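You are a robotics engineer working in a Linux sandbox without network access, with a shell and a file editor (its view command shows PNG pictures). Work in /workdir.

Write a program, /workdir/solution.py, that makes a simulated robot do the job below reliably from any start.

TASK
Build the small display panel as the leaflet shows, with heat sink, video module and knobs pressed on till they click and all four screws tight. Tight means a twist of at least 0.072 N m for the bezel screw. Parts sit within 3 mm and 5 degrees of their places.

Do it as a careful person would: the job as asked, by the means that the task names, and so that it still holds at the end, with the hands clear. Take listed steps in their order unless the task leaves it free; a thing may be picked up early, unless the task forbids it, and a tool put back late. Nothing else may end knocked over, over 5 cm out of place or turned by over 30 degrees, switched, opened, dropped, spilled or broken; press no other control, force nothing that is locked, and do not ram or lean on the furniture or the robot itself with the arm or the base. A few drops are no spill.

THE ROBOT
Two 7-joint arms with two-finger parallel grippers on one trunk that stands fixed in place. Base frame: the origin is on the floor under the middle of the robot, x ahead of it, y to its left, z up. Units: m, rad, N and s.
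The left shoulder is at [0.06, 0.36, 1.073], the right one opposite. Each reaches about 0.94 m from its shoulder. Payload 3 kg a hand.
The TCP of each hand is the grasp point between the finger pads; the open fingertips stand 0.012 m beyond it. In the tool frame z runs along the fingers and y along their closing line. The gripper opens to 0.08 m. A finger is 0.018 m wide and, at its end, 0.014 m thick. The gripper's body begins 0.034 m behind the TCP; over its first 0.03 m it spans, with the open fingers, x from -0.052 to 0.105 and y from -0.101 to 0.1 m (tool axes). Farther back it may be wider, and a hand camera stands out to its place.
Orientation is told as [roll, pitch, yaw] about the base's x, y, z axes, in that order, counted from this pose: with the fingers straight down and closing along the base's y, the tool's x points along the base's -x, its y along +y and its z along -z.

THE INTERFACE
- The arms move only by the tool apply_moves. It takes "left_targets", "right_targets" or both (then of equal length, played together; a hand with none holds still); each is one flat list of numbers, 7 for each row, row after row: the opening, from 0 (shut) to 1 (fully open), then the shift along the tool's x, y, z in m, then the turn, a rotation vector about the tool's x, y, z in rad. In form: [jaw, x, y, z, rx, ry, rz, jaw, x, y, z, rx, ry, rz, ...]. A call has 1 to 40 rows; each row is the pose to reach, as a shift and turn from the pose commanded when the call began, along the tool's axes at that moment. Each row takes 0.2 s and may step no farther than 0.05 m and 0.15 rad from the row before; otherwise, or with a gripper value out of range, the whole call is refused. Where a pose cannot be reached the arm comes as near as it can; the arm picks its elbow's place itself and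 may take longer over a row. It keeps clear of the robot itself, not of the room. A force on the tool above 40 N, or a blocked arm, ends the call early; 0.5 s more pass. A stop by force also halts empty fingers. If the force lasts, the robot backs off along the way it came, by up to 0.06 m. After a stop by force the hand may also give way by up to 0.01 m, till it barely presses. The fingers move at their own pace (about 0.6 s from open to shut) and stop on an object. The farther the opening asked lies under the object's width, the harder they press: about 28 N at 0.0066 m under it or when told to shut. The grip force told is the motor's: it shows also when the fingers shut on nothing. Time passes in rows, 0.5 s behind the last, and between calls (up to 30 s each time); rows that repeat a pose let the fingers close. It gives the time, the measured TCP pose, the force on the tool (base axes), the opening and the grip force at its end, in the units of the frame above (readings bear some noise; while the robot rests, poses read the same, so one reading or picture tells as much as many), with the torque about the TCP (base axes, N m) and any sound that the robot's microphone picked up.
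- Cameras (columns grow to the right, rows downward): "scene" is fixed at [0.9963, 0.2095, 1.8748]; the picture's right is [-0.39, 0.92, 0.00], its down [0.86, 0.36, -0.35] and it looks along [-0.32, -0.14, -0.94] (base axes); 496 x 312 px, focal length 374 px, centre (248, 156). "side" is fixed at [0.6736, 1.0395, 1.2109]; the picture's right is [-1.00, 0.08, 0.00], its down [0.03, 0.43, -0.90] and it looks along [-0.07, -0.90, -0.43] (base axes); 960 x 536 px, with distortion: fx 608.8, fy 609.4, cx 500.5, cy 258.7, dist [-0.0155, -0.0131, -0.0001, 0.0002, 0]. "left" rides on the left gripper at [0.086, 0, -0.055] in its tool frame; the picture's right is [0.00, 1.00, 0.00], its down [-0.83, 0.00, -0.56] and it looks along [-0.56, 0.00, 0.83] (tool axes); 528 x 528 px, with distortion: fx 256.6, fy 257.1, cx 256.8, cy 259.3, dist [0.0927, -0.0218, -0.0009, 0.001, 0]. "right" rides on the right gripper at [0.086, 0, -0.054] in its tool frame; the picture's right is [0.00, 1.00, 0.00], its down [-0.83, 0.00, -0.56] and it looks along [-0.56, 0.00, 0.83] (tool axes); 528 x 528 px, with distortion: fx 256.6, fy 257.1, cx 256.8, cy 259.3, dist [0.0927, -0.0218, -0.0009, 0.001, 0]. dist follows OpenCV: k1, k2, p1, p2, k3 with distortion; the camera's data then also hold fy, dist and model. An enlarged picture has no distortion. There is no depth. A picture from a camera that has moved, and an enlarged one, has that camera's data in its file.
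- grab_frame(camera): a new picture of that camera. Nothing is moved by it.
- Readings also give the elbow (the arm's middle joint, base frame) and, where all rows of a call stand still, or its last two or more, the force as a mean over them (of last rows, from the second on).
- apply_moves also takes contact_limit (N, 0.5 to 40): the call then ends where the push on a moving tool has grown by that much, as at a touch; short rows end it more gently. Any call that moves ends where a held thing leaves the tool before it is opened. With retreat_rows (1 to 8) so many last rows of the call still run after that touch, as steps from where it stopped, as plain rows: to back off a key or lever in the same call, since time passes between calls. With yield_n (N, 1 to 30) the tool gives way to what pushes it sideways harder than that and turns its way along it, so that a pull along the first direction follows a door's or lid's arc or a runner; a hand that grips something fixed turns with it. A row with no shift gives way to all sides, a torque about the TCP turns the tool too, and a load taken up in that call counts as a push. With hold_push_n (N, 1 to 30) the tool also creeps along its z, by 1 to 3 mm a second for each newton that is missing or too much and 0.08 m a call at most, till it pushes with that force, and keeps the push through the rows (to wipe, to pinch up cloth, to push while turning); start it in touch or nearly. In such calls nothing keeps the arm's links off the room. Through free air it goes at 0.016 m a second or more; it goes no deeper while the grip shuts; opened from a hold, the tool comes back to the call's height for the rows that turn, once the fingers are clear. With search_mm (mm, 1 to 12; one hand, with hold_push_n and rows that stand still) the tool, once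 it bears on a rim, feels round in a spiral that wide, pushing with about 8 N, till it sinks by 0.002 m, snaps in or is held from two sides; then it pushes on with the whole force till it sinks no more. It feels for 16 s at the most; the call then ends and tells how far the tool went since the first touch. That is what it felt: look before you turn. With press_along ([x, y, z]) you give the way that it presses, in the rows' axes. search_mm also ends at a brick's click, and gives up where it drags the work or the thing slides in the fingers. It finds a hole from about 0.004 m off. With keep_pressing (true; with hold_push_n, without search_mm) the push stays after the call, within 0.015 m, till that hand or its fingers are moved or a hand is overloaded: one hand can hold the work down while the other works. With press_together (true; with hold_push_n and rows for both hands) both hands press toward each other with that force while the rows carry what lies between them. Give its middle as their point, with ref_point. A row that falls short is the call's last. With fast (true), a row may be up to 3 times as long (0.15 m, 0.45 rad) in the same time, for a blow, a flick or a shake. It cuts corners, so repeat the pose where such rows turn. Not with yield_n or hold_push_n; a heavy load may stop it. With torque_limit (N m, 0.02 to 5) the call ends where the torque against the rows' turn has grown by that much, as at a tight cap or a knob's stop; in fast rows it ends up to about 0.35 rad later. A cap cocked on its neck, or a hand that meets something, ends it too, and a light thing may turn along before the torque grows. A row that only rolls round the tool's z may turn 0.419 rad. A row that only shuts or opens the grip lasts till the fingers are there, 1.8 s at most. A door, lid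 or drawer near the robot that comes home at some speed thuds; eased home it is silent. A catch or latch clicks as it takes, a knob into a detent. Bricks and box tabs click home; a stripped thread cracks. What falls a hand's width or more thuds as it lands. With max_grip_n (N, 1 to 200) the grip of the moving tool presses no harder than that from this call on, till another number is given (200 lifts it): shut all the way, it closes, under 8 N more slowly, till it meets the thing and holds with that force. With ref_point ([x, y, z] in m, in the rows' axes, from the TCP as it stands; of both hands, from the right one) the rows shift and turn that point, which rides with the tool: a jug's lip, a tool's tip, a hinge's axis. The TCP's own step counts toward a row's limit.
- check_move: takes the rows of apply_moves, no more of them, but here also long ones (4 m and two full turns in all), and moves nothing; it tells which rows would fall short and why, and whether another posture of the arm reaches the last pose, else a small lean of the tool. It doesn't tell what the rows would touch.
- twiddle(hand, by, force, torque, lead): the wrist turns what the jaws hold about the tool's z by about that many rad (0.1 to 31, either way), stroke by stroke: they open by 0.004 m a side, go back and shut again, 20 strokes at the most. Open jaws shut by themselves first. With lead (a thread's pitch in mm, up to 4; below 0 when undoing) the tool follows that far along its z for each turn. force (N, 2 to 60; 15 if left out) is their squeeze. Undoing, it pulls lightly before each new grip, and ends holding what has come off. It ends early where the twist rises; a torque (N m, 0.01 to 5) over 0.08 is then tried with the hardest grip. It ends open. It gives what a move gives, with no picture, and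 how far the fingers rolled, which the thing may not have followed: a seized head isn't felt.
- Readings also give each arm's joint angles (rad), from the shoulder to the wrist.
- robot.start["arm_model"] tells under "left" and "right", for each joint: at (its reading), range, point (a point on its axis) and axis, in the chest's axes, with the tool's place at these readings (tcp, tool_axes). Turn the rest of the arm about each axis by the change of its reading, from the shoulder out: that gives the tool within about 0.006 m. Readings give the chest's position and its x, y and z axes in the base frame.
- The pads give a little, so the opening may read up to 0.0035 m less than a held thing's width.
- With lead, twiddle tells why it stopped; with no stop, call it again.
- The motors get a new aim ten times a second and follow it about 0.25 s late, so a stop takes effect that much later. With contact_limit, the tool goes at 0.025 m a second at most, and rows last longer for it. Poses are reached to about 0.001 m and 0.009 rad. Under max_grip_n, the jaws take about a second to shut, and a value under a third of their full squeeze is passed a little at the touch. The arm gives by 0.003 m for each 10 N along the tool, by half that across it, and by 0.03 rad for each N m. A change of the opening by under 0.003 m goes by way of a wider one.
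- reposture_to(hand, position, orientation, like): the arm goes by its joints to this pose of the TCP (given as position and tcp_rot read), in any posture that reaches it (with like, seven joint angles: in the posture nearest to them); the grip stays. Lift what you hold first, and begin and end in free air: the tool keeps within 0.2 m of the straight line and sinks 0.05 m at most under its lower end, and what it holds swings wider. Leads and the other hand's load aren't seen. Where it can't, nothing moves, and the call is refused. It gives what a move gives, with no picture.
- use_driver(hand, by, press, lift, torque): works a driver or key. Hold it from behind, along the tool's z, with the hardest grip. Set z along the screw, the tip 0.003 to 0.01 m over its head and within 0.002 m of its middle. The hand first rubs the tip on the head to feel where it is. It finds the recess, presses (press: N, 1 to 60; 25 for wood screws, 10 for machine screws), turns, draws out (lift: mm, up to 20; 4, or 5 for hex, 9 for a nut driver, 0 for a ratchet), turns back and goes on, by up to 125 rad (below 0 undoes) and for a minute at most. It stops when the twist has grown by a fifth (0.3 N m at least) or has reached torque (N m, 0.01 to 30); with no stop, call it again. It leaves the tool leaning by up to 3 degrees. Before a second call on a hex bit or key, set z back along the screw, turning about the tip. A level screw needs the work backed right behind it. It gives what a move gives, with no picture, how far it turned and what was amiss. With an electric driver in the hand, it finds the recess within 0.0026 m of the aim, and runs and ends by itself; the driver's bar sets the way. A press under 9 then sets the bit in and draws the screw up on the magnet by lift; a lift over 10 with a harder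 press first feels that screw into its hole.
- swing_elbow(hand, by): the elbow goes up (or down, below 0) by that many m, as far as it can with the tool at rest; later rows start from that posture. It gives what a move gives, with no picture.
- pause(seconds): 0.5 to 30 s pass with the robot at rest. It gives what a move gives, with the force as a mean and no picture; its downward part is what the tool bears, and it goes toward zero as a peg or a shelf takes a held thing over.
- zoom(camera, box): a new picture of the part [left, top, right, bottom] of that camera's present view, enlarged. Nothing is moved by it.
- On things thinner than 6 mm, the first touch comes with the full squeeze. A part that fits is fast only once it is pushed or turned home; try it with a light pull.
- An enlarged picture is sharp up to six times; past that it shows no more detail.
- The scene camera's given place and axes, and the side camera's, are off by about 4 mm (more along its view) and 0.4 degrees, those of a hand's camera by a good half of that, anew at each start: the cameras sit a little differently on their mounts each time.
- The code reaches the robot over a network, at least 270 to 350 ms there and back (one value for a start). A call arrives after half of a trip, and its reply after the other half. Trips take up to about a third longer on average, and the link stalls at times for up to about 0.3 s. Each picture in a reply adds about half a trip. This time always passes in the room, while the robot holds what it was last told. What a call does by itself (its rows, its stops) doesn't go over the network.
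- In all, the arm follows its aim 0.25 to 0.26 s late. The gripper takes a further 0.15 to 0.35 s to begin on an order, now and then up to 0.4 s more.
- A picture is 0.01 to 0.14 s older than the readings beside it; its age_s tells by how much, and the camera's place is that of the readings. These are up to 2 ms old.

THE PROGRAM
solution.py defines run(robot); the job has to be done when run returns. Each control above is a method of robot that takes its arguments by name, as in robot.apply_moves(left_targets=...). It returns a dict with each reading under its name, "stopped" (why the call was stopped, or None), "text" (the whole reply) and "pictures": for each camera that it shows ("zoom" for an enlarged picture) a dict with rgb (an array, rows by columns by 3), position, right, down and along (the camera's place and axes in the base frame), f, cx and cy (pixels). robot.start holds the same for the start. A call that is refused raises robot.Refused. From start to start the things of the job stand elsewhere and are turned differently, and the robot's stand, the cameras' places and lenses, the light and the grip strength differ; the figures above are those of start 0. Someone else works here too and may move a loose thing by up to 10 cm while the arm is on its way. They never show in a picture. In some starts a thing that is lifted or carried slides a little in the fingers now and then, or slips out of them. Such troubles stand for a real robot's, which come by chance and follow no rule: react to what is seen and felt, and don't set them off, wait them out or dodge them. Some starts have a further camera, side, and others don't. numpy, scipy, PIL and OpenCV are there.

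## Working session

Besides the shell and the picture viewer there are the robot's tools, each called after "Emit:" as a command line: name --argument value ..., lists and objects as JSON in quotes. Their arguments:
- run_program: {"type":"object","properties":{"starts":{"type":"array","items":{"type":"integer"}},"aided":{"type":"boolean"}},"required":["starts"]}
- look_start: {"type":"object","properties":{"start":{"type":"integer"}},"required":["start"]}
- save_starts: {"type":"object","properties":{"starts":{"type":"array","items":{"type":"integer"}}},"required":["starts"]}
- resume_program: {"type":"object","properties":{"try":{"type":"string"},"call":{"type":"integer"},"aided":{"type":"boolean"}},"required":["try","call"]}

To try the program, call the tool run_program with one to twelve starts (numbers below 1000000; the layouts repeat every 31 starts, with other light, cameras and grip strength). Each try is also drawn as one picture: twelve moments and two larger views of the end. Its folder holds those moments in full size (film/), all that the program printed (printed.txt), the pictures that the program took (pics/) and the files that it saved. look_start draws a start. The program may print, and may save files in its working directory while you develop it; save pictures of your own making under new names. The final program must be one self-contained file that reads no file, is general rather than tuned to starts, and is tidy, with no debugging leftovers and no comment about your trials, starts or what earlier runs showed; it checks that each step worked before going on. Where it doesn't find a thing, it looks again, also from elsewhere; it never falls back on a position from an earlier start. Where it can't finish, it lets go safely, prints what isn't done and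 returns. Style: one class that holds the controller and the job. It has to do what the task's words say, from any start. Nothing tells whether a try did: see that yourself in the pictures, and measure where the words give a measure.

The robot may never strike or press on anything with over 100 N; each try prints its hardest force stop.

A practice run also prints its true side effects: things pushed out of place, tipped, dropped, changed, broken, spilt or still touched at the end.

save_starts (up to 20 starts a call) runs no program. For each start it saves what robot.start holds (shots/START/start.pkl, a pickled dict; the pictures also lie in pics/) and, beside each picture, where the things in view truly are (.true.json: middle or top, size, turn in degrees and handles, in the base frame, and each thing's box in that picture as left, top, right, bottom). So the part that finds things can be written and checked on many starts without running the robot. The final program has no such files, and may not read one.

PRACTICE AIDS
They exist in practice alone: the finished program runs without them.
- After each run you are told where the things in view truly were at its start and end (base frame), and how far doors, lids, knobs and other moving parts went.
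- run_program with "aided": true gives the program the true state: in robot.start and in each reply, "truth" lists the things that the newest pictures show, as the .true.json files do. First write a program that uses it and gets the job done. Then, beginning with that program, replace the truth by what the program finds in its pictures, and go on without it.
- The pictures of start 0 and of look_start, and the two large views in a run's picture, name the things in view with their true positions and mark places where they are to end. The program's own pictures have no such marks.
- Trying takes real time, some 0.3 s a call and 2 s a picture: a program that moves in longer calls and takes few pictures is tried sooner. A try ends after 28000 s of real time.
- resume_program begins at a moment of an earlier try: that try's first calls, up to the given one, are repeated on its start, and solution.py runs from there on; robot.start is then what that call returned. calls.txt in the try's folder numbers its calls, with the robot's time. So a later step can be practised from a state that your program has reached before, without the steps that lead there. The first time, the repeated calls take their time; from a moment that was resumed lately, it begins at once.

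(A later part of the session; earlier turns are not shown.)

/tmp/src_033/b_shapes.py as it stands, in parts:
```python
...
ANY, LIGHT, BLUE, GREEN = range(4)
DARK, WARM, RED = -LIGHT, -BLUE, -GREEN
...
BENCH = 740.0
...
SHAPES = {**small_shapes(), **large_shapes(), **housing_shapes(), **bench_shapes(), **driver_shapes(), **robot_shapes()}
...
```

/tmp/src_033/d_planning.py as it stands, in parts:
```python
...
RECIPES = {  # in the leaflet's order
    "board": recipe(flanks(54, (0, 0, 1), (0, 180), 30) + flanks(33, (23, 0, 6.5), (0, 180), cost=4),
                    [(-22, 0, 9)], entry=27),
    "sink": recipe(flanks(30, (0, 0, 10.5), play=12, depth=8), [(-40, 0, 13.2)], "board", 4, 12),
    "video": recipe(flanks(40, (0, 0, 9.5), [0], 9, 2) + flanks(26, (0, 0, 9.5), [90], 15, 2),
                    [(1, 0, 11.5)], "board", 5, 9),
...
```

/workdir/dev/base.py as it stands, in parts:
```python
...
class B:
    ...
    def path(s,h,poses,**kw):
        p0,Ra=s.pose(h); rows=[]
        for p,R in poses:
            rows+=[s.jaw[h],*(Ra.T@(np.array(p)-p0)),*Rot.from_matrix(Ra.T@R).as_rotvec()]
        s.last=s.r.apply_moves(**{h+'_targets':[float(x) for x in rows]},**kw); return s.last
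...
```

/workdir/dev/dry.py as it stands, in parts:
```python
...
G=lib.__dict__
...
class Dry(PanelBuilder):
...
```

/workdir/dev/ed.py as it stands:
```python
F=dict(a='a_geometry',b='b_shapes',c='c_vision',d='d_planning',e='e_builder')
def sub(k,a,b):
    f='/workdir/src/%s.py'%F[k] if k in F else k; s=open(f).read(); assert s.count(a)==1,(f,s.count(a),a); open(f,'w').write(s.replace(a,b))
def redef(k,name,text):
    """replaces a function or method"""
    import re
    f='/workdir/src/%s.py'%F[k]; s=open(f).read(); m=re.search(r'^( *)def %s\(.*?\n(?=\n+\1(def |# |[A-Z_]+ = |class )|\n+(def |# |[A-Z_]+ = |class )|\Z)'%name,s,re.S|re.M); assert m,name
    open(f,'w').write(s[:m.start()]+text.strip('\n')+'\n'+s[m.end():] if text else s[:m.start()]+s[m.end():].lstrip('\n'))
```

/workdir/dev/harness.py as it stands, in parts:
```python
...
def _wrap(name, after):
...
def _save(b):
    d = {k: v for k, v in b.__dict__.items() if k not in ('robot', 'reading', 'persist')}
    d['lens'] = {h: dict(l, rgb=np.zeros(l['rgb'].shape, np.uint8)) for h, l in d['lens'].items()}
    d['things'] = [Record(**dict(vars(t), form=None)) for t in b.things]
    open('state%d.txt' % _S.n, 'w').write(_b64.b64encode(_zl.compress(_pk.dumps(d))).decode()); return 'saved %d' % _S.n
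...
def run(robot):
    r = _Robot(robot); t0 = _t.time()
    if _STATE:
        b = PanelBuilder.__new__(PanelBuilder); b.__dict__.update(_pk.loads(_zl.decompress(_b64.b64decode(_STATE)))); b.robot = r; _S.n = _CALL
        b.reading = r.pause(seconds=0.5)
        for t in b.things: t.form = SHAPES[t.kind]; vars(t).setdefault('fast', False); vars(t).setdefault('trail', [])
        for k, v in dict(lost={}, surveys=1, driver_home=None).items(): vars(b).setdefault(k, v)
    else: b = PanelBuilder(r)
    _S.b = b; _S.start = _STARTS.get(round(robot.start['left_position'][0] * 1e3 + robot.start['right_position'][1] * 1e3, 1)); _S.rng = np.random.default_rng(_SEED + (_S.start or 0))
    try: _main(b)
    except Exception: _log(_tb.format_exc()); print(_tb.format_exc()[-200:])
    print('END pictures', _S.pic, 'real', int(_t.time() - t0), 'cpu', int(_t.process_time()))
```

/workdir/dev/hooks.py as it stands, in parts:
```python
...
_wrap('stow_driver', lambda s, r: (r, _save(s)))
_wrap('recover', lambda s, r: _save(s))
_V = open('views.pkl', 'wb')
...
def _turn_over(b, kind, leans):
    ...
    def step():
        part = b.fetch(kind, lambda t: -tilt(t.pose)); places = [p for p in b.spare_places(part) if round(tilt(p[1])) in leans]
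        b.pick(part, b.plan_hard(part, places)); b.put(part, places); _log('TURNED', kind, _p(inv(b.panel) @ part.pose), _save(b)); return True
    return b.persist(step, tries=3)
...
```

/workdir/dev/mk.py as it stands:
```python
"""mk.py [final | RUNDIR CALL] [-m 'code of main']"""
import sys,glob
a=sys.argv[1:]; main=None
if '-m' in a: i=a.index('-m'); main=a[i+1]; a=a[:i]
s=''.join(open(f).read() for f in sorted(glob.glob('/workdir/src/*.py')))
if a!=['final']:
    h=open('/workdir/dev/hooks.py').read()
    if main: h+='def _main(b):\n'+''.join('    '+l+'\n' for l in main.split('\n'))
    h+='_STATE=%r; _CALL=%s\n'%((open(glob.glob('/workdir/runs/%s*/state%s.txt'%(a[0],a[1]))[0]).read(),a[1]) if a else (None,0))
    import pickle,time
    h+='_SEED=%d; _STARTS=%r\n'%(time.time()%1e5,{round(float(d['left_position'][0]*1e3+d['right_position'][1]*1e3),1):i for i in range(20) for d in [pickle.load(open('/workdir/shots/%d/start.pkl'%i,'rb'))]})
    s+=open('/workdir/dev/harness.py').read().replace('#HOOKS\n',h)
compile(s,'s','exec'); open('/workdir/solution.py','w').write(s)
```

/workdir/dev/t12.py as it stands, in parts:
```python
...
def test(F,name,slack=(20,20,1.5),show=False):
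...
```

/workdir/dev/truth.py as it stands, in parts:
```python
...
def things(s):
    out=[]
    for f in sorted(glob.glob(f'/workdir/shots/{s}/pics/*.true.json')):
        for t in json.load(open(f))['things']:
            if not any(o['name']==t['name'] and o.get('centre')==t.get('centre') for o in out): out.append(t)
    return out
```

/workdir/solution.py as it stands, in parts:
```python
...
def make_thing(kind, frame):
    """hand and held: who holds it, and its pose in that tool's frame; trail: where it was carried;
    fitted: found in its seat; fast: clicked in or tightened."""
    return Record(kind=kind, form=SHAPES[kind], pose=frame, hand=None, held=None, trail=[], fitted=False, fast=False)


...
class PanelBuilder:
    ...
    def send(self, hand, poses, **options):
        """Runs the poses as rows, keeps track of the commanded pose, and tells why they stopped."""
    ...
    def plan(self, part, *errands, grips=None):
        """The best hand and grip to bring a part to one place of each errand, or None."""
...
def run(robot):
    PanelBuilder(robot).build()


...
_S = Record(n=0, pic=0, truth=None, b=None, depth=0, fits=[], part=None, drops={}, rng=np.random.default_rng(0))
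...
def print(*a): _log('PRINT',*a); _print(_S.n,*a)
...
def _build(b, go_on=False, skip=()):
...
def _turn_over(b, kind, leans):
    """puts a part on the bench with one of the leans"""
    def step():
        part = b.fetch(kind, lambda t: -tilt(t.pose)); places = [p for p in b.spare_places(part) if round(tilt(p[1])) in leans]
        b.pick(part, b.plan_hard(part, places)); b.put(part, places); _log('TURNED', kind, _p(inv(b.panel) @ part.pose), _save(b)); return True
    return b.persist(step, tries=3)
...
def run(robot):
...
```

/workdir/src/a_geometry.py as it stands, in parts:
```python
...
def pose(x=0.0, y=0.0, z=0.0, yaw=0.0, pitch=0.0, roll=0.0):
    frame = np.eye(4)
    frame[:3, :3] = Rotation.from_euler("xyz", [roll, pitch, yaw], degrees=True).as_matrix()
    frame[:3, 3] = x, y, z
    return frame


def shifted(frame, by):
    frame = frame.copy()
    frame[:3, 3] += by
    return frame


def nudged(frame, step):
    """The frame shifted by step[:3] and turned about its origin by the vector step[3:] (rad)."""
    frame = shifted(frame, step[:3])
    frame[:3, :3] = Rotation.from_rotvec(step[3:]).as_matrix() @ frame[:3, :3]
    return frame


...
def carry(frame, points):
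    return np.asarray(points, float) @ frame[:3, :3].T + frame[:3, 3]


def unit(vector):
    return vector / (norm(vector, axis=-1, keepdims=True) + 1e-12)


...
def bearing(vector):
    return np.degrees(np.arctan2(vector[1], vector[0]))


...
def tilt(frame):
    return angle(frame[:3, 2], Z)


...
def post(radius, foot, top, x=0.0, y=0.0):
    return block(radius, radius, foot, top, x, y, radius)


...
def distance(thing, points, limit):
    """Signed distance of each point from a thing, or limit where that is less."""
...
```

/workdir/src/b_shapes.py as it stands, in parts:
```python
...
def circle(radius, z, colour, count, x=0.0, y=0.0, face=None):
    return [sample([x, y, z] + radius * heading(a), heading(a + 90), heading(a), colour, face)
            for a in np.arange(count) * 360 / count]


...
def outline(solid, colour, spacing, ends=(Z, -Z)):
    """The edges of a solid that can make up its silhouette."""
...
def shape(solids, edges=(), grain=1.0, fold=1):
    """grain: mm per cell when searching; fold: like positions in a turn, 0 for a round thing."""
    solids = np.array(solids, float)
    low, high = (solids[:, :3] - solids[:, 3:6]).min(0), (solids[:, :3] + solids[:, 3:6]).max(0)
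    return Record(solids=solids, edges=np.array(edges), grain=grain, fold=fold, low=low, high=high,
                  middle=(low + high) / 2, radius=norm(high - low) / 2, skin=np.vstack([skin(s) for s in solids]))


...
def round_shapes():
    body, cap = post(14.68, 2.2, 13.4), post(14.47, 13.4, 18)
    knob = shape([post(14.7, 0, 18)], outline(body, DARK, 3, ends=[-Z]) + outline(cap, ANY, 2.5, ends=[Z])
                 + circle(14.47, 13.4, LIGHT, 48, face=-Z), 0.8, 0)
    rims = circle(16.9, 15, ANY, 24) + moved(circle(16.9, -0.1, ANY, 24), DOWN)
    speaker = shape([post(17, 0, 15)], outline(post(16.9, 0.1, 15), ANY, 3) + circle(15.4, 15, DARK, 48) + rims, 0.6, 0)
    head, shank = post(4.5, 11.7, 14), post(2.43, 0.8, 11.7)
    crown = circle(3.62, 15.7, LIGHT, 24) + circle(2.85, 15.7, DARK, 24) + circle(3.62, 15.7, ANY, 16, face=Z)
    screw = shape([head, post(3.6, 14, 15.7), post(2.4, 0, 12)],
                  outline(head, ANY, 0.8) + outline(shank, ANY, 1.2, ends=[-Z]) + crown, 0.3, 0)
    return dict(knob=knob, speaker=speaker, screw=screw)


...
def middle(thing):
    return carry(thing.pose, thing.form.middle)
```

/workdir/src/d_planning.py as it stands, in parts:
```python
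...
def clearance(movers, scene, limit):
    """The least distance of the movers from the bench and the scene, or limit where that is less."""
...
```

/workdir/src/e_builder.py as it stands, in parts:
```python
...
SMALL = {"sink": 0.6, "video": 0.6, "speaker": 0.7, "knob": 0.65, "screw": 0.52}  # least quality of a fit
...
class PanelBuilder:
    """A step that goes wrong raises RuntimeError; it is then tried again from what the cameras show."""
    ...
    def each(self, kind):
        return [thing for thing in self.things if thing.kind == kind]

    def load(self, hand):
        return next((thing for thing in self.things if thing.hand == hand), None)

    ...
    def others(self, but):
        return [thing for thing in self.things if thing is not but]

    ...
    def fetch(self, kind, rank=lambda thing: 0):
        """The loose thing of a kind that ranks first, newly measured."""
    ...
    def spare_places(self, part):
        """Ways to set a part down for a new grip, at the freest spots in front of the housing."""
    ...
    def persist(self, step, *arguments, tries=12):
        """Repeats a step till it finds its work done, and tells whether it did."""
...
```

View /workdir/pics/m.png

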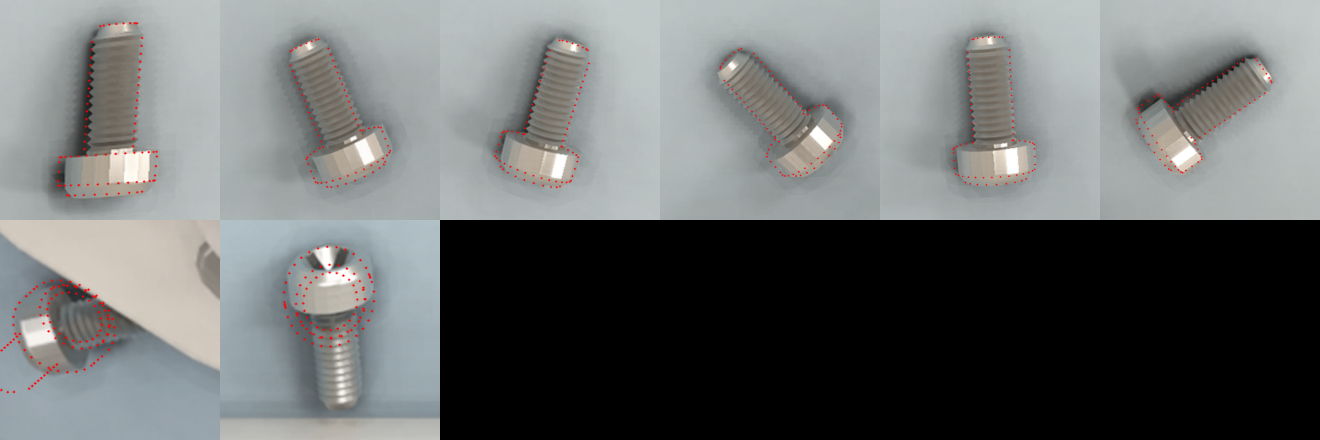

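```bash
cd /workdir/dev && python3 - <<'E'
from ed import *
sub('b','''    head, shank = post(4.5, 11.7, 14), post(2.43, 0.8, 11.7)
    crown = circle(3.62, 15.7, LIGHT, 24) + circle(2.85, 15.7, DARK, 24) + circle(3.62, 15.7, ANY, 16, face=Z)
    screw = shape([head, post(3.6, 14, 15.7), post(2.4, 0, 12)],
                  outline(head, ANY, 0.8) + outline(shank, ANY, 1.2, ends=[-Z]) + crown, 0.3, 0)
''','''    head, crown = post(4.7, 12, 14.7), circle(3.62, 15.7, LIGHT, 24) + circle(2.85, 15.7, DARK, 24)
    ends = circle(3.7, 15.7, ANY, 20, face=Z) + circle(1.75, 0, ANY, 16, face=-Z)
    screw = shape([head, post(3.6, 14, 15.7), post(2.4, 0, 12)],
                  outline(head, ANY, 1) + outline(post(2.35, 1, 11.7), ANY, 0.7, ends=()) + crown + ends, 0.3, 0)
''')
E
cat dry2.py; python3 - <<'E'
import sys; sys.argv=['x']
from t12 import *
test(SHAPES['screw'],'5',(20,20,5)); test(SHAPES['screw'],'2.5',(20,20,2.5))
E
```

```text
from dry import *
G['search']=lambda *a: []; G['fit']=lambda form,frame,*a: Record(pose=frame,quality=1,evidence=-frame[2,3]); G['print']=lambda x:0
def top(b,c,R=160,txt='',extra=()):
    k=400/(2*R); im=np.full((400,400,3),255,np.uint8)
    for t in sorted(b.things+list(extra),key=lambda t:middle(t)[2]):
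        for so in t.form.solids:
            P=carry(t.pose,skin(so)); p=np.c_[200-(P[:,1]-c[1])*k,200-(P[:,0]-c[0])*k]
            cv2.polylines(im,[cv2.convexHull(p.astype(np.int32))],1,(0,0,255) if t.kind in SMALL else (200,100,0) if t.kind in('palm','finger') else (0,0,0),1)
    cv2.putText(im,txt,(3,14),0,0.5,(0,130,0),2); return im
class Stop(Exception): pass
if __name__=='__main__':
  ims=[]
  for s in map(int,sys.argv[1:]):
    b=Dry(s); pk=b.pick; fl=b.follow; cnt=[]
    def pick(p,plan):
        cnt.append(id(p))
        if plan is None or cnt.count(id(p))>2:
            c=middle(p); print(s,p.kind,c.round(),'tilt',round(tilt(p.pose)),[round(norm((c-SHOULDERS[h])[:2])) for h in HANDS],[(t.kind,round(distance(t,carry(p.pose,p.form.skin),70).min(),1)) for t in b.others(p) if distance(t,carry(p.pose,p.form.skin),70).min()<70], 'pickable',bool(b.plan(p)))
            ims.append(top(b,c,txt='%d %s'%(s,p.kind))); raise Stop
        pk(p,plan)
    def follow(h,w):
        if w is None: print(s,'noway',stance(h,b.aim[h]),b.room(h,b.aim[h],b.scene(h),30)); ims.append(top(b,b.aim[h][:3,3],300,'%d way'%s,b.arm(h))); raise Stop
        fl(h,w)
    b.pick=pick; b.follow=follow
    try: b.build()
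    except Stop: pass
  sheet(ims,4,400)
5 | n83 q [0.66 0.87] e [3.1 4.8] err [0.6 1.5] bad 0 | n5 q [0.59 0.75] e [1.1 3.5] err [0.4 1.3] bad 0
2.5 | n83 q [0.67 0.86] e [3.1 4.8] err [0.6 1.5] bad 0 | n5 q [0.59 0.75] e [1.1 3.4] err [0.4 1.3] bad 0
```

```bash
cd /workdir/dev && python3 - <<'E'
from ed import *
redef('d','rests','''
def rests(thing, spot):
    """Ways (cost, pose) to set a thing down on the bench: so that it tips upright, or else onto its side."""
    form, places = thing.form, []
    leans = {0: 0} if form.radius > 30 else {0: 0, 12: 2, 24: 5, 36: 9, 45: 14, 90: 24, 97: 26, 104: 29, 180: 60}
    for lean, cost in ({0: 0, 78: 24, 90: 27} if thing.kind == "screw" else leans).items():
        sides = range(0, 360, 90 if form.fold else 15) if lean % 180 else [0]
        for way, side in product(range(0, 360, 30 if lean else 15), sides):
            turn = pose(yaw=way, pitch=lean) @ pose(yaw=side)
            foot = np.r_[carry(turn, form.middle)[:2], carry(turn, form.skin)[:, 2].min()]
            away = abs(way - 180) * (45 < lean < 135)  # its top should face the robot
            if away < 100:
                places.append((cost + away / 30, shifted(turn, spot - foot)))
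    return places
''')
E
cat > mc.py <<'E'
"""mc.py SEED N [kinds]: random overturned parts, planned offline"""
from dry import *
G['search']=lambda *a: []; G['fit']=lambda form,frame,*a: Record(pose=frame,quality=1,evidence=-frame[2,3])
def drop(b,p,xy,turn):
    for z in np.arange(830,735,-0.5):
        p.pose=shifted(turn,np.r_[xy,z]-carry(turn,p.form.middle))
        if clearance([p],b.others(p),1)<0.1: break
    low=carry(p.pose,p.form.skin)[:,2].min()
    return low<BENCH+0.6 or all(min(distance(t,np.r_[xy+o,low-1.2][None],1)[0] for t in b.others(p))<0 for o in ([2,0],[-2,0],[0,2],[0,-2]))
class MC(Dry):
    def release(b,h):
        p=b.load(h); Dry.release(b,h)
        if p and (t:=tilt(p.pose))>3:
            to=78 if p.kind=='screw' else 0 if t<55 else 90 if t<125 else 180; b.out.append('>%d'%t)
            turn=nudged(p.pose,np.r_[0,0,0,unit(np.cross(Z,p.pose[:3,2]))*np.radians(to-t)]); turn[:3,3]=0; drop(b,p,middle(p)[:2],pose(yaw=rng.normal()*(40 if p.kind=='screw' else 5))@turn)
def case(seed,kinds):
    global rng
    rng=np.random.default_rng(seed); s=int(rng.integers(20)); b=MC(s); kind=kinds[seed%len(kinds)]
    for k,r in RECIPES.items():
        if k==kind: break
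        for p,seat in zip(b.each(k),r.seats): p.pose=b.panel@seat; p.fitted=True
    p=b.each(kind)[0]; seats=list(rng.permutation(len(RECIPES[kind].seats)))
    for q,i in zip(b.each(kind)[1:],seats[1:]): q.pose=b.panel@RECIPES[kind].seats[i]; q.fitted=True
    a,z=middle(p)[:2],(b.panel@RECIPES[kind].seats[seats[0]])[:2,3]; lean=78 if kind=='screw' else rng.choice([90,180])
    while not drop(b,p,a+(z-a)*rng.random()+rng.normal(size=2)*20,pose(yaw=rng.random()*360,pitch=lean)@pose(yaw=90*rng.integers(4)+(rng.random()*15 if not p.form.fold else 0))): pass
    return s,b,p
if __name__=='__main__':
    kinds=sys.argv[3].split(',') if len(sys.argv)>3 else list(SMALL)
    for seed in range(int(sys.argv[1]),int(sys.argv[1])+int(sys.argv[2])):
        s,b,p=case(seed,kinds); t=time.time(); G['print']=lambda x: x[9:50] in b.out or b.out.append(x[9:50])
        head='%d s%d %s t%d way%d %s'%(seed,s,p.kind,round(tilt(p.pose)),bearing(p.pose[:3,2]),carry(inv(b.panel),middle(p)).round().astype(int))
        for i in range(6):
            ok=b.persist(b.install,p.kind,tries=1)
            if ok or 'no hand' in ' '.join(b.out): break
        sys.stdout.write('%s %s cpu %d %s\n'%('ok  ' if ok else 'FAIL',head,time.time()-t,' '.join(b.out))); sys.stdout.flush()
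E
(timeout 560 python3 mc.py 0 20 > /tmp/m1.txt 2>&1 & timeout 560 python3 mc.py 20 20 > /tmp/m2.txt 2>&1; wait); cat /tmp/m1.txt /tmp/m2.txt
```

```text
ok   0 s17 sink t180 way107 [  75 -138   -7] cpu 51 sin:l169/11 >179 sin:r127/53 >96 sin:r38/52 >24 sin:l0/0
FAIL 1 s9 video t180 way-169 [192  35  -6] cpu 23 no hand can grip the video
ok   2 s16 speaker t90 way-143 [399 -93  14] cpu 22 spe:r51/40 >24 spe:r0/0
ok   3 s16 knob t90 way155 [-85  13  60] cpu 1 kno:r35/55
ok   4 s14 screw t78 way135 [-71 -31  50] cpu 33 scr:l78/0
ok   5 s13 sink t180 way0 [ -34 -116   -8] cpu 20 sin:l145/35 >96 sin:r45/45 >12 sin:l0/0
ok   6 s8 video t180 way-77 [185  70  -7] cpu 44 vid:r180/0 >179 vid:l128/52 >103 vid:l40/50 >12 vid:l0/0
ok   7 s18 speaker t180 way-160 [  79 -127   -6] cpu 89 spe:r149/31 >96 spe:r56/34 >12 spe:r0/0
ok   8 s14 knob t90 way140 [  63 -105    0] cpu 28 kno:r35/56 >12 kno:r0/0
ok   9 s8 screw t78 way-30 [49 -3 42] cpu 76 scr:r45/33 scr:r0/0
ok   10 s15 sink t180 way-141 [231 -31   4] cpu 29 sin:l127/53 >96 sin:r45/45 >12 sin:l0/0
ok   11 s2 video t90 way53 [256 -70  17] cpu 2 vid:r30/60 vid:l0/0
ok   12 s12 speaker t90 way125 [43  6 26] cpu 69 spe:l69/24 >24 spe:r10/10
ok   13 s17 knob t180 way103 [ 161 -142   -5] cpu 33 kno:r127/53 >96 kno:r50/40
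ok   14 s3 screw t78 way-162 [  91 -126  -10] cpu 24 scr:l78/0
ok   20 s17 sink t90 way161 [  99 -157    1] cpu 2 sin:r45/45 >12 sin:l0/0
ok   21 s6 video t180 way75 [148 -97  -7] cpu 53 vid:r180/0 >179 vid:l128/52 >96 vid:r75/15 >24 vid:l0/0
ok   22 s15 speaker t90 way165 [ 374 -110   14] cpu 16 spe:l35/55 >12 spe:l0/0
ok   23 s0 knob t90 way-52 [306 -92  12] cpu 1 kno:r50/40
ok   24 s7 screw t78 way-92 [-71 -29  50] cpu 30 scr:l30/48
ok   25 s10 sink t90 way0 [ 195 -171    1] cpu 13 sin:r44/46 >36 sin:l0/0
ok   26 s17 video t90 way-97 [ 12 -25  30] cpu 17 vid:l35/55 >12 vid:l0/0
ok   27 s0 speaker t180 way-24 [ 147 -114   -7] cpu 66 spe:r127/53 >96 spe:r40/50 >12 spe:l0/0
FAIL 28 s13 knob t90 way63 [-13 182   0] cpu 11 no hand can grip the knob
ok   29 s18 screw t78 way7 [-31 -79   4] cpu 99 scr:r78/0 >78 scr:l26/52
ok   30 s2 sink t90 way140 [ 124 -109    1] cpu 2 sin:r40/50 >12 sin:l0/0
ok   31 s10 video t180 way108 [180 -70  -7] cpu 42 vid:r180/0 >179 vid:r128/52 >96 vid:r40/50 >12 vid:l0/0
ok   32 s17 speaker t90 way-161 [231   1   3] cpu 25 spe:l45/45 >12 spe:l0/0
ok   33 s17 knob t90 way-84 [137  -4  41] cpu 1 kno:r45/45
ok   34 s1 screw t78 way-42 [ 30 -31  50] cpu 98 scr:l72/9 >78 scr:r30/48 scr:l0/0
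FAIL 35 s2 sink t90 way34 [ 53 -41  19] cpu 17 no hand can grip the sink
ok   36 s7 video t90 way-114 [204 -31   6] cpu 11 vid:r59/31 >12 vid:l0/0
```

```bash
cd /workdir/dev && python3 - <<'E'
from ed import *
sub('/workdir/dev/hooks.py','''        part = b.fetch(kind, lambda t: -tilt(t.pose)); places = [p for p in b.spare_places(part) if round(tilt(p[1])) in leans]
''','''        part = b.fetch(kind, lambda t: -tilt(t.pose)); F = part.form; places = []
        for spot in {tuple(carry(p[1], F.middle)[:2].round()) for p in b.spare_places(part)}:
            for (i, lean), way, side in product(enumerate(leans), range(0, 360, 30), range(0, 360, 90 if F.fold else 15)):
                turn = pose(yaw=way, pitch=lean) @ pose(yaw=side); places.append((3 * i + way % 7, shifted(turn, np.r_[spot, BENCH] - np.r_[carry(turn, F.middle)[:2], carry(turn, F.skin)[:, 2].min()])))
''')
sub('/workdir/dev/hooks.py',"_wrap('recover', lambda s, r: _save(s))","""def _quiet():
    f = PanelBuilder.recover
    def g(s): f(s); _save(s)
    PanelBuilder.recover = g
_quiet()""")
E
cd .. && ls runs/033_start2* runs/031_start2/state* | head -5; ls runs/033_start10/state* | sort -V | head -4 | tr '\n' ' '; python3 dev/mk.py 034_start13 356 -m "_S.drops = dict(board=1)
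b.lost = {}
b.persist(b.install, 'board'); b.persist(b.install, 'sink')"; ls runs/034_start13/state* | sort -V | tail -3
```

```text
runs/031_start2/state110.txt
runs/031_start2/state117.txt
runs/031_start2/state141.txt
runs/031_start2/state157.txt
runs/031_start2/state181.txt
runs/033_start10/state26.txt runs/033_start10/state78.txt runs/033_start10/state99.txt runs/033_start10/state106.txt runs/034_start13/state281.txt
runs/034_start13/state285.txt
runs/034_start13/state356.txt
ls: cannot access 'runs/033_start2*': No such file or directory
```

```bash
cd /workdir && python3 dev/mk.py -m "if _S.start in (0, 13, 14):
    b.persist(b.find_housing); b.persist(b.take_stock)
    for k in ('video', 'sink', 'speaker', 'knob'):
        _turn_over(b, k, (90, 83, 76))
        if _S.start: _turn_over(b, k, (168, 156, 144))
    _turn_over(b, 'screw', (78, 60))
    _build(b, True, ['driver'])
else:
    _S.drops = dict(board=1, sink=2, video=2, speaker=2, display=1, bezel=1, screw=2, knob=2, driver=1)
    _build(b, True, [] if _S.start in (2, 8, 18) else ['driver'])" && mkdir -p /tmp/smoke && cd /tmp/smoke && cat > /workdir/dev/smoke.py <<'E'
import sys,pickle,numpy as np
sys.path.insert(0,'/workdir'); import solution as s
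start=pickle.load(open('/workdir/shots/2/start.pkl','rb'))
class R:
    Refused=ValueError
    def __init__(r): r.start=start
    def apply_moves(r,**k): print(np.reshape(next(iter(k.values())),(-1,7))[:,0].round(2)); return dict(start,stopped=None,text='',right_gripper_width=0.0)
def main(b):
    print(s._S.start); b.things=[s.make_thing(*x) for x in pickle.load(open('/workdir/dev/layout2.pkl','rb'))]; b.panel=b.things[0].pose
    p=b.each('sink')[0]; b.fetch=lambda *a: p; b.pick=lambda p,plan: print(plan and plan.effort); b.put=lambda *a: 0; s._turn_over(b,'sink',(90,83,76)); del b.fetch,b.pick,b.put
    b.persist=lambda: 0; s._save(b); s._S.drops=dict(sink=1); p.hand='right'; p.held=s.pose(); s._S.rng=np.random.default_rng(2)
    b.send('right',[b.aim['right']]*12)
s._main=main; s.run(R())
E
python3 /workdir/dev/smoke.py; tail -n 30 log.txt | grep -v "^ *File\|~\|^    " | cut -c1-150; grep -o "_STARTS=.*" /workdir/solution.py | tr ',' '\n' | wc -l
```

```text
2
0 s(_pk.dumps(d))).decode()); return 'saved %d' % _S.n
                                                                      ~~~~~~~~~^^^
AttributeError: Can't get local object 'main.<locals>.<lambda>'

0 END pictures 0 real 0 cpu 0
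   0    0 Traceback (most recent call last):
AttributeError: Can't get local object 'main.<locals>.<lambda>'

   0    0 PRINT s(_pk.dumps(d))).decode()); return 'saved %d' % _S.n
AttributeError: Can't get local object 'main.<locals>.<lambda>'

   0    0 PRINT END pictures 0 real 0 cpu 0
19
```

```bash
cd /workdir && sed -i "s/if k not in ('robot', 'reading', 'persist')/if k not in ('robot', 'reading') and not callable(v)/; s/robot.start\['right_position'\]\[1\] \* 1e3/robot.start['right_position'][1] * 7e3/" dev/harness.py && sed -i "s/d\['right_position'\]\[1\]\*1e3/d['right_position'][1]*7e3/" dev/mk.py && cat > dev/main_drop.txt <<'E'
if _S.start in (0, 13, 14):
    b.persist(b.find_housing); b.persist(b.take_stock)
    for k in ('video', 'sink', 'speaker', 'knob'):
        _turn_over(b, k, (90, 83, 76))
        if _S.start: _turn_over(b, k, (168, 156, 144))
    _turn_over(b, 'screw', (78, 60))
    _build(b, True, ['driver'])
else:
    _S.drops = dict(board=1, sink=2, video=2, speaker=2, display=1, bezel=1, screw=2, knob=2, driver=1)
    _build(b, True, [] if _S.start in (2, 8, 18) else ['driver'])
E
python3 dev/mk.py -m "$(cat dev/main_drop.txt)" && cd /tmp/smoke && python3 /workdir/dev/smoke.py; grep -v "^ *File\|~\|^    " log.txt | cut -c1-150 | head; grep -o "_STARTS=.*" /workdir/solution.py | tr ',' '\n' | wc -l
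```

```text
2
11.794583962395986
[1. 1. 1. 1. 1. 1. 1. 1. 1. 1. 1.]
1 )
    ~~~~~~~~~^^^^^^^^^^^^^^^^^^^^^^^^^^^^^^^^^^^^
  File "/workdir/solution.py", line 880, in lose
    raise RuntimeError(f"the {part.kind} {how}")
RuntimeError: the sink slipped out of the fingers

1 END pictures 0 real 4 cpu 5
   0    0 plan sink right w30 cost 11.8 grip 30 pick [-12.7 -27.2 -85.1] 
   0    0 TURNED sink (159.8 -118.2 -13.8 y-25.0 t0.0) saved 0
   1    0 INJECTED sink w 0.0
   1    0    .mv right z 1069.3 F [0.2 0.8 0.3] w 0.0  the held thing left the tool 
   1    0 Traceback (most recent call last):
RuntimeError: the sink slipped out of the fingers

   1    0 PRINT )
RuntimeError: the sink slipped out of the fingers

20
```

Emit:
run_program --starts '[0,13,14,1,3,15,17,18,19,2]' --aided true

```text
start 0: the program ran to its end; ended at 3143 s after 948 calls; force stops 1, the hardest at 40 N; side effects: none; picture: runs/035_start0/film.png
truly, at the start (base frame, m): main board middle [0.611, 0.381, 0.758], turned -98.0 degrees; round speaker middle [0.551, -0.069, 0.747], turned -165.0 degrees; display module middle [0.69, 0.371, 0.758], turned -98.0 degrees; panel bezel middle [0.83, 0.459, 0.762], turned -84.0 degrees; heat sink middle [0.561, -0.269, 0.752], turned -49.0 degrees; video module middle [0.631, -0.03, 0.747], turned -123.0 degrees; bezel screw middle [0.701, -0.425, 0.748], turned -65.0 degrees; bezel screw middle [0.557, 0.061, 0.748], turned 27.0 degrees; bezel screw middle [0.73, -0.394, 0.748], turned -153.0 degrees; bezel screw middle [0.554, -0.379, 0.748], turned 143.0 degrees; control knob middle [0.693, -0.285, 0.76], turned 97.0 degrees; control knob middle [0.628, -0.463, 0.749], turned -59.0 degrees; display rest middle [0.65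, 0.376, 0.746], turned -98.0 degrees; small parts board middle [0.657, -0.224, 0.745], turned -83.0 degrees; panel housing middle [0.745, 0.09, 0.784], turned -90.0 degrees; electric cross screwdriver middle [0.864, -0.252, 0.899], turned -71.0 degrees
truly, at the end (base frame, m): main board middle [0.746, 0.113, 0.768], turned -90.0 degrees; round speaker middle [0.746, 0.04, 0.765], turned -97.0 degrees; display module middle [0.746, 0.091, 0.789], turned -90.0 degrees; panel bezel middle [0.745, 0.09, 0.797], turned -90.0 degrees; heat sink middle [0.746, 0.131, 0.774], turned 90.0 degrees; video module middle [0.746, 0.09, 0.772], turned -90.0 degrees; bezel screw middle [0.787, 0.2, 0.801], turned -40.0 degrees; bezel screw middle [0.546, 0.067, 0.743], turned -58.0 degrees; bezel screw middle [0.787, -0.018, 0.801], turned -158.0 degrees; control knob middle [0.745, 0.189, 0.811], turned 168.0 degrees; control knob middle [0.745, -0.007, 0.811], turned -23.0 degrees; display rest middle [0.65, 0.376, 0.746], turned -98.0 degrees; bezel rest middle [0.83, 0.459, 0.749], turned -84.0 degrees; electric cross screwdriver middle [0.864, -0.252, 0.899], turned -71.0 degrees; way bar (green end pushed in: it drives in; red: o middle [0.859, -0.253, 0.848], slid to 0.005 (shut -0.005, open 0.005)
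truly, parts that move: way bar (green end pushed in: it drives in; red: o slides from -5 (shut) to 5 (open) mm: 5 at the start, 5 to 5 on the way, 5 at the end; electric cross screwdriver shaft turns from 0 (shut) to 360 (open) degrees: 0 at the start, 0 to 0 on the way, 0 at the end
96 Setback: no hand can grip the screw
100 Setback: the screw is not where it was
133 Setback: no hand can grip the screw
137 Setback: no hand can grip the screw
141 Setback: no hand can grip the screw
145 Setback: no hand can grip the screw
149 Setback: no hand can grip the screw
153 Setback: no hand can grip the screw
157 Setback: the screw is not where it was
194 Setback: no hand can grip the screw
199 Setback: no hand can grip the screw
204 Setback: no hand can grip the screw
269 Setback: the speaker has moved
273 Setback: the speaker is not where it was
342 Setback: no hand can grip the screw
347 Setback: no hand can grip the screw
352 Setback: no hand can grip the screw
357 Setback: no hand can grip the screw
362 Setback: no hand can grip the screw
367 Setback: no hand can grip the screw
372 Setback: no hand can grip the screw
377 Setback: no hand can grip the screw
382 Setback: no hand can grip the screw
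387 Setback: no hand can grip the screw
392 Setback: no hand can grip the screw
397 Setback: no hand can grip the screw
402 Setback: no hand can grip the screw
407 Setback: no hand can grip the screw
412 Setback: no hand can grip the screw
668 Setback: the screw is not where it was
751 Setback: the screw is held badly
792 Setback: no hand can grip the screw
797 Setback: no hand can grip the screw
802 Setback: no hand can grip the screw
807 Setback: no hand can grip the screw
812 Setback: no hand can grip the screw
817 Setback: no hand can grip the screw
822 Setback: no hand can grip the screw
827 Setback: no hand can grip the screw
832 Setback: no hand can grip the screw
837 Setback: no hand can grip the screw
842 Setback: no hand can grip the screw
846 Setback: no hand can grip the screw
846 GAVE UP ('screw',)
903 Setback: the knob slipped out of the fingers
948 The panel is built.
948 END pictures 307 real 8473 cpu 3332

start 13: the program ran to its end; ended at 2039 s after 1134 calls; force stops 0; side effects: none; picture: runs/035_start13/film.png
truly, at the start (base frame, m): main board middle [0.537, 0.307, 0.758], turned -92.0 degrees; round speaker middle [0.582, -0.341, 0.758], turned -104.0 degrees; display module middle [0.617, 0.304, 0.758], turned -92.0 degrees; panel bezel middle [0.756, 0.357, 0.762], turned -84.0 degrees; heat sink middle [0.526, -0.006, 0.746], turned -160.0 degrees; video module middle [0.539, -0.514, 0.747], turned 94.0 degrees; bezel screw middle [0.661, -0.477, 0.748], turned 152.0 degrees; bezel screw middle [0.55, -0.082, 0.748], turned 61.0 degrees; bezel screw middle [0.523, -0.167, 0.748], turned -94.0 degrees; bezel screw middle [0.725, -0.492, 0.748], turned -26.0 degrees; control knob middle [0.854, 0.029, 0.749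], turned 119.0 degrees; control knob middle [0.564, -0.155, 0.749], turned 89.0 degrees; small parts board middle [0.59, -0.329, 0.745], turned -88.0 degrees; panel housing middle [0.695, -0.01, 0.784], turned -90.0 degrees; display rest middle [0.577, 0.306, 0.746], turned -92.0 degrees; bezel rest middle [0.756, 0.357, 0.749], turned -84.0 degrees
truly, at the end (base frame, m): main board middle [0.696, 0.012, 0.768], turned -90.0 degrees; round speaker middle [0.695, -0.061, 0.765], turned -51.0 degrees; display module middle [0.696, -0.01, 0.789], turned -90.0 degrees; panel bezel middle [0.696, -0.01, 0.797], turned -90.0 degrees; heat sink middle [0.696, 0.03, 0.774], turned 179.0 degrees; video module middle [0.695, -0.011, 0.772], turned -90.0 degrees; bezel screw middle [0.653, -0.119, 0.801], turned -136.0 degrees; bezel screw middle [0.737, -0.119, 0.801], turned 78.0 degrees; bezel screw middle [0.738, 0.099, 0.801], turned -40.0 degrees; bezel screw middle [0.654, 0.099, 0.801], turned 72.0 degrees; control knob middle [0.696, 0.088, 0.811], turned 104.0 degrees; control knob middle [0.695, -0.108, 0.811], turned 77.0 degrees; small parts board middle [0.59, -0.329, 0.745], turned -88.0 degrees; bezel rest middle [0.756, 0.357, 0.749], turned -84.0 degrees; cross screwdriver middle [0.719, -0.338, 0.755], turned -83.0 degrees; display rest middle [0.577, 0.306, 0.746], turned -92.0 degrees
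truly, parts that move: way bar (green end pushed in: it drives in; red: o slides from -5 (shut) to 5 (open) mm: 5 at the start, 5 to 5 on the way, 5 at the end; electric cross screwdriver shaft turns from 0 (shut) to 360 (open) degrees: 0 at the start, 0 to 0 on the way, 0 at the end
121 Setback: no hand can grip the video
125 Setback: no hand can grip the video
129 Setback: no hand can grip the video
161 Setback: no hand can grip the sink
165 Setback: no hand can grip the sink
169 Setback: no hand can grip the sink
199 Setback: no hand can grip the speaker
203 Setback: no hand can grip the speaker
207 Setback: no hand can grip the speaker
245 Setback: the fingers missed the knob
258 Setback: the fingers missed the knob
271 Setback: the fingers missed the knob
1003 Setback: no hand can grip the screw
1134 The panel is built.
1134 END pictures 197 real 4233 cpu 708

start 14: the program ran to its end; ended at 2913 s after 1319 calls; force stops 0; side effects: none; picture: runs/035_start14/film.png
truly, at the start (base frame, m): main board middle [0.597, 0.345, 0.758], turned -95.0 degrees; round speaker middle [0.684, -0.259, 0.758], turned 117.0 degrees; display module middle [0.677, 0.339, 0.758], turned -95.0 degrees; panel bezel middle [0.861, 0.36, 0.762], turned -114.0 degrees; heat sink middle [0.719, -0.551, 0.746], turned -25.0 degrees; video module middle [0.546, -0.402, 0.747], turned 157.0 degrees; bezel screw middle [0.625, -0.105, 0.748], turned -147.0 degrees; bezel screw middle [0.585, -0.135, 0.748], turned -178.0 degrees; bezel screw middle [0.569, -0.192, 0.748], turned 111.0 degrees; bezel screw middle [0.619, -0.53, 0.748], turned 11.0 degrees; control knob middle [0.601, 0.012, 0.749], turned -107.0 degrees; control knob middle [0.726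, -0.426, 0.76], turned -147.0 degrees; small parts board middle [0.655, -0.34, 0.745], turned -90.0 degrees; display rest middle [0.637, 0.342, 0.746], turned -95.0 degrees; electric cross screwdriver middle [0.869, -0.271, 0.899], turned -104.0 degrees; cross screwdriver middle [0.786, -0.328, 0.755], turned -91.0 degrees
truly, at the end (base frame, m): main board middle [0.745, 0.012, 0.768], turned -90.0 degrees; round speaker middle [0.745, -0.061, 0.765], turned -141.0 degrees; display module middle [0.745, -0.01, 0.789], turned -90.0 degrees; panel bezel middle [0.746, -0.01, 0.797], turned -90.0 degrees; heat sink middle [0.745, 0.03, 0.774], turned 0.0 degrees; video module middle [0.745, -0.011, 0.772], turned -90.0 degrees; bezel screw middle [0.788, -0.118, 0.801], turned -129.0 degrees; bezel screw middle [0.786, 0.1, 0.801], turned -125.0 degrees; bezel screw middle [0.702, 0.099, 0.801], turned -98.0 degrees; bezel screw middle [0.704, -0.119, 0.801], turned 7.0 degrees; control knob middle [0.745, 0.088, 0.811], turned -128.0 degrees; control knob middle [0.746, -0.108, 0.811], turned -177.0 degrees; small parts board middle [0.655, -0.34, 0.745], turned -90.0 degrees; display rest middle [0.637, 0.342, 0.746], turned -95.0 degrees; electric cross screwdriver middle [0.869, -0.271, 0.899], turned -104.0 degrees; cross screwdriver middle [0.786, -0.328, 0.755], turned -91.0 degrees
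truly, parts that move: way bar (green end pushed in: it drives in; red: o slides from -5 (shut) to 5 (open) mm: 5 at the start, 5 to 5 on the way, 5 at the end; electric cross screwdriver shaft turns from 0 (shut) to 360 (open) degrees: 0 at the start, 0 to 0 on the way, 0 at the end
109 Setback: no hand can grip the video
118 Setback: no hand can grip the video
122 Setback: no hand can grip the video
156 Setback: no hand can grip the sink
160 Setback: no hand can grip the sink
164 Setback: no hand can grip the sink
249 Setback: the fingers missed the knob
571 Setback: the speaker slipped out of the fingers
593 Setback: the fingers met something at the speaker
647 Setback: the display is held badly
673 Setback: the display slipped out of the fingers
690 Setback: the display slipped out of the fingers
818 Setback: no hand can grip the screw
863 Setback: no hand can grip the screw
872 Setback: the left hand did not arrive
979 Setback: the knob is not where it was
1075 Setback: no loose knob is to be seen
1134 Setback: no loose knob is to be seen
1176 Setback: the knob is not where it was
1319 The panel is built.
1319 END pictures 344 real 5610 cpu 1027

start 1: the program ran to its end; ended at 2215 s after 1164 calls; force stops 0; side effects: none; picture: runs/035_start1/film.png
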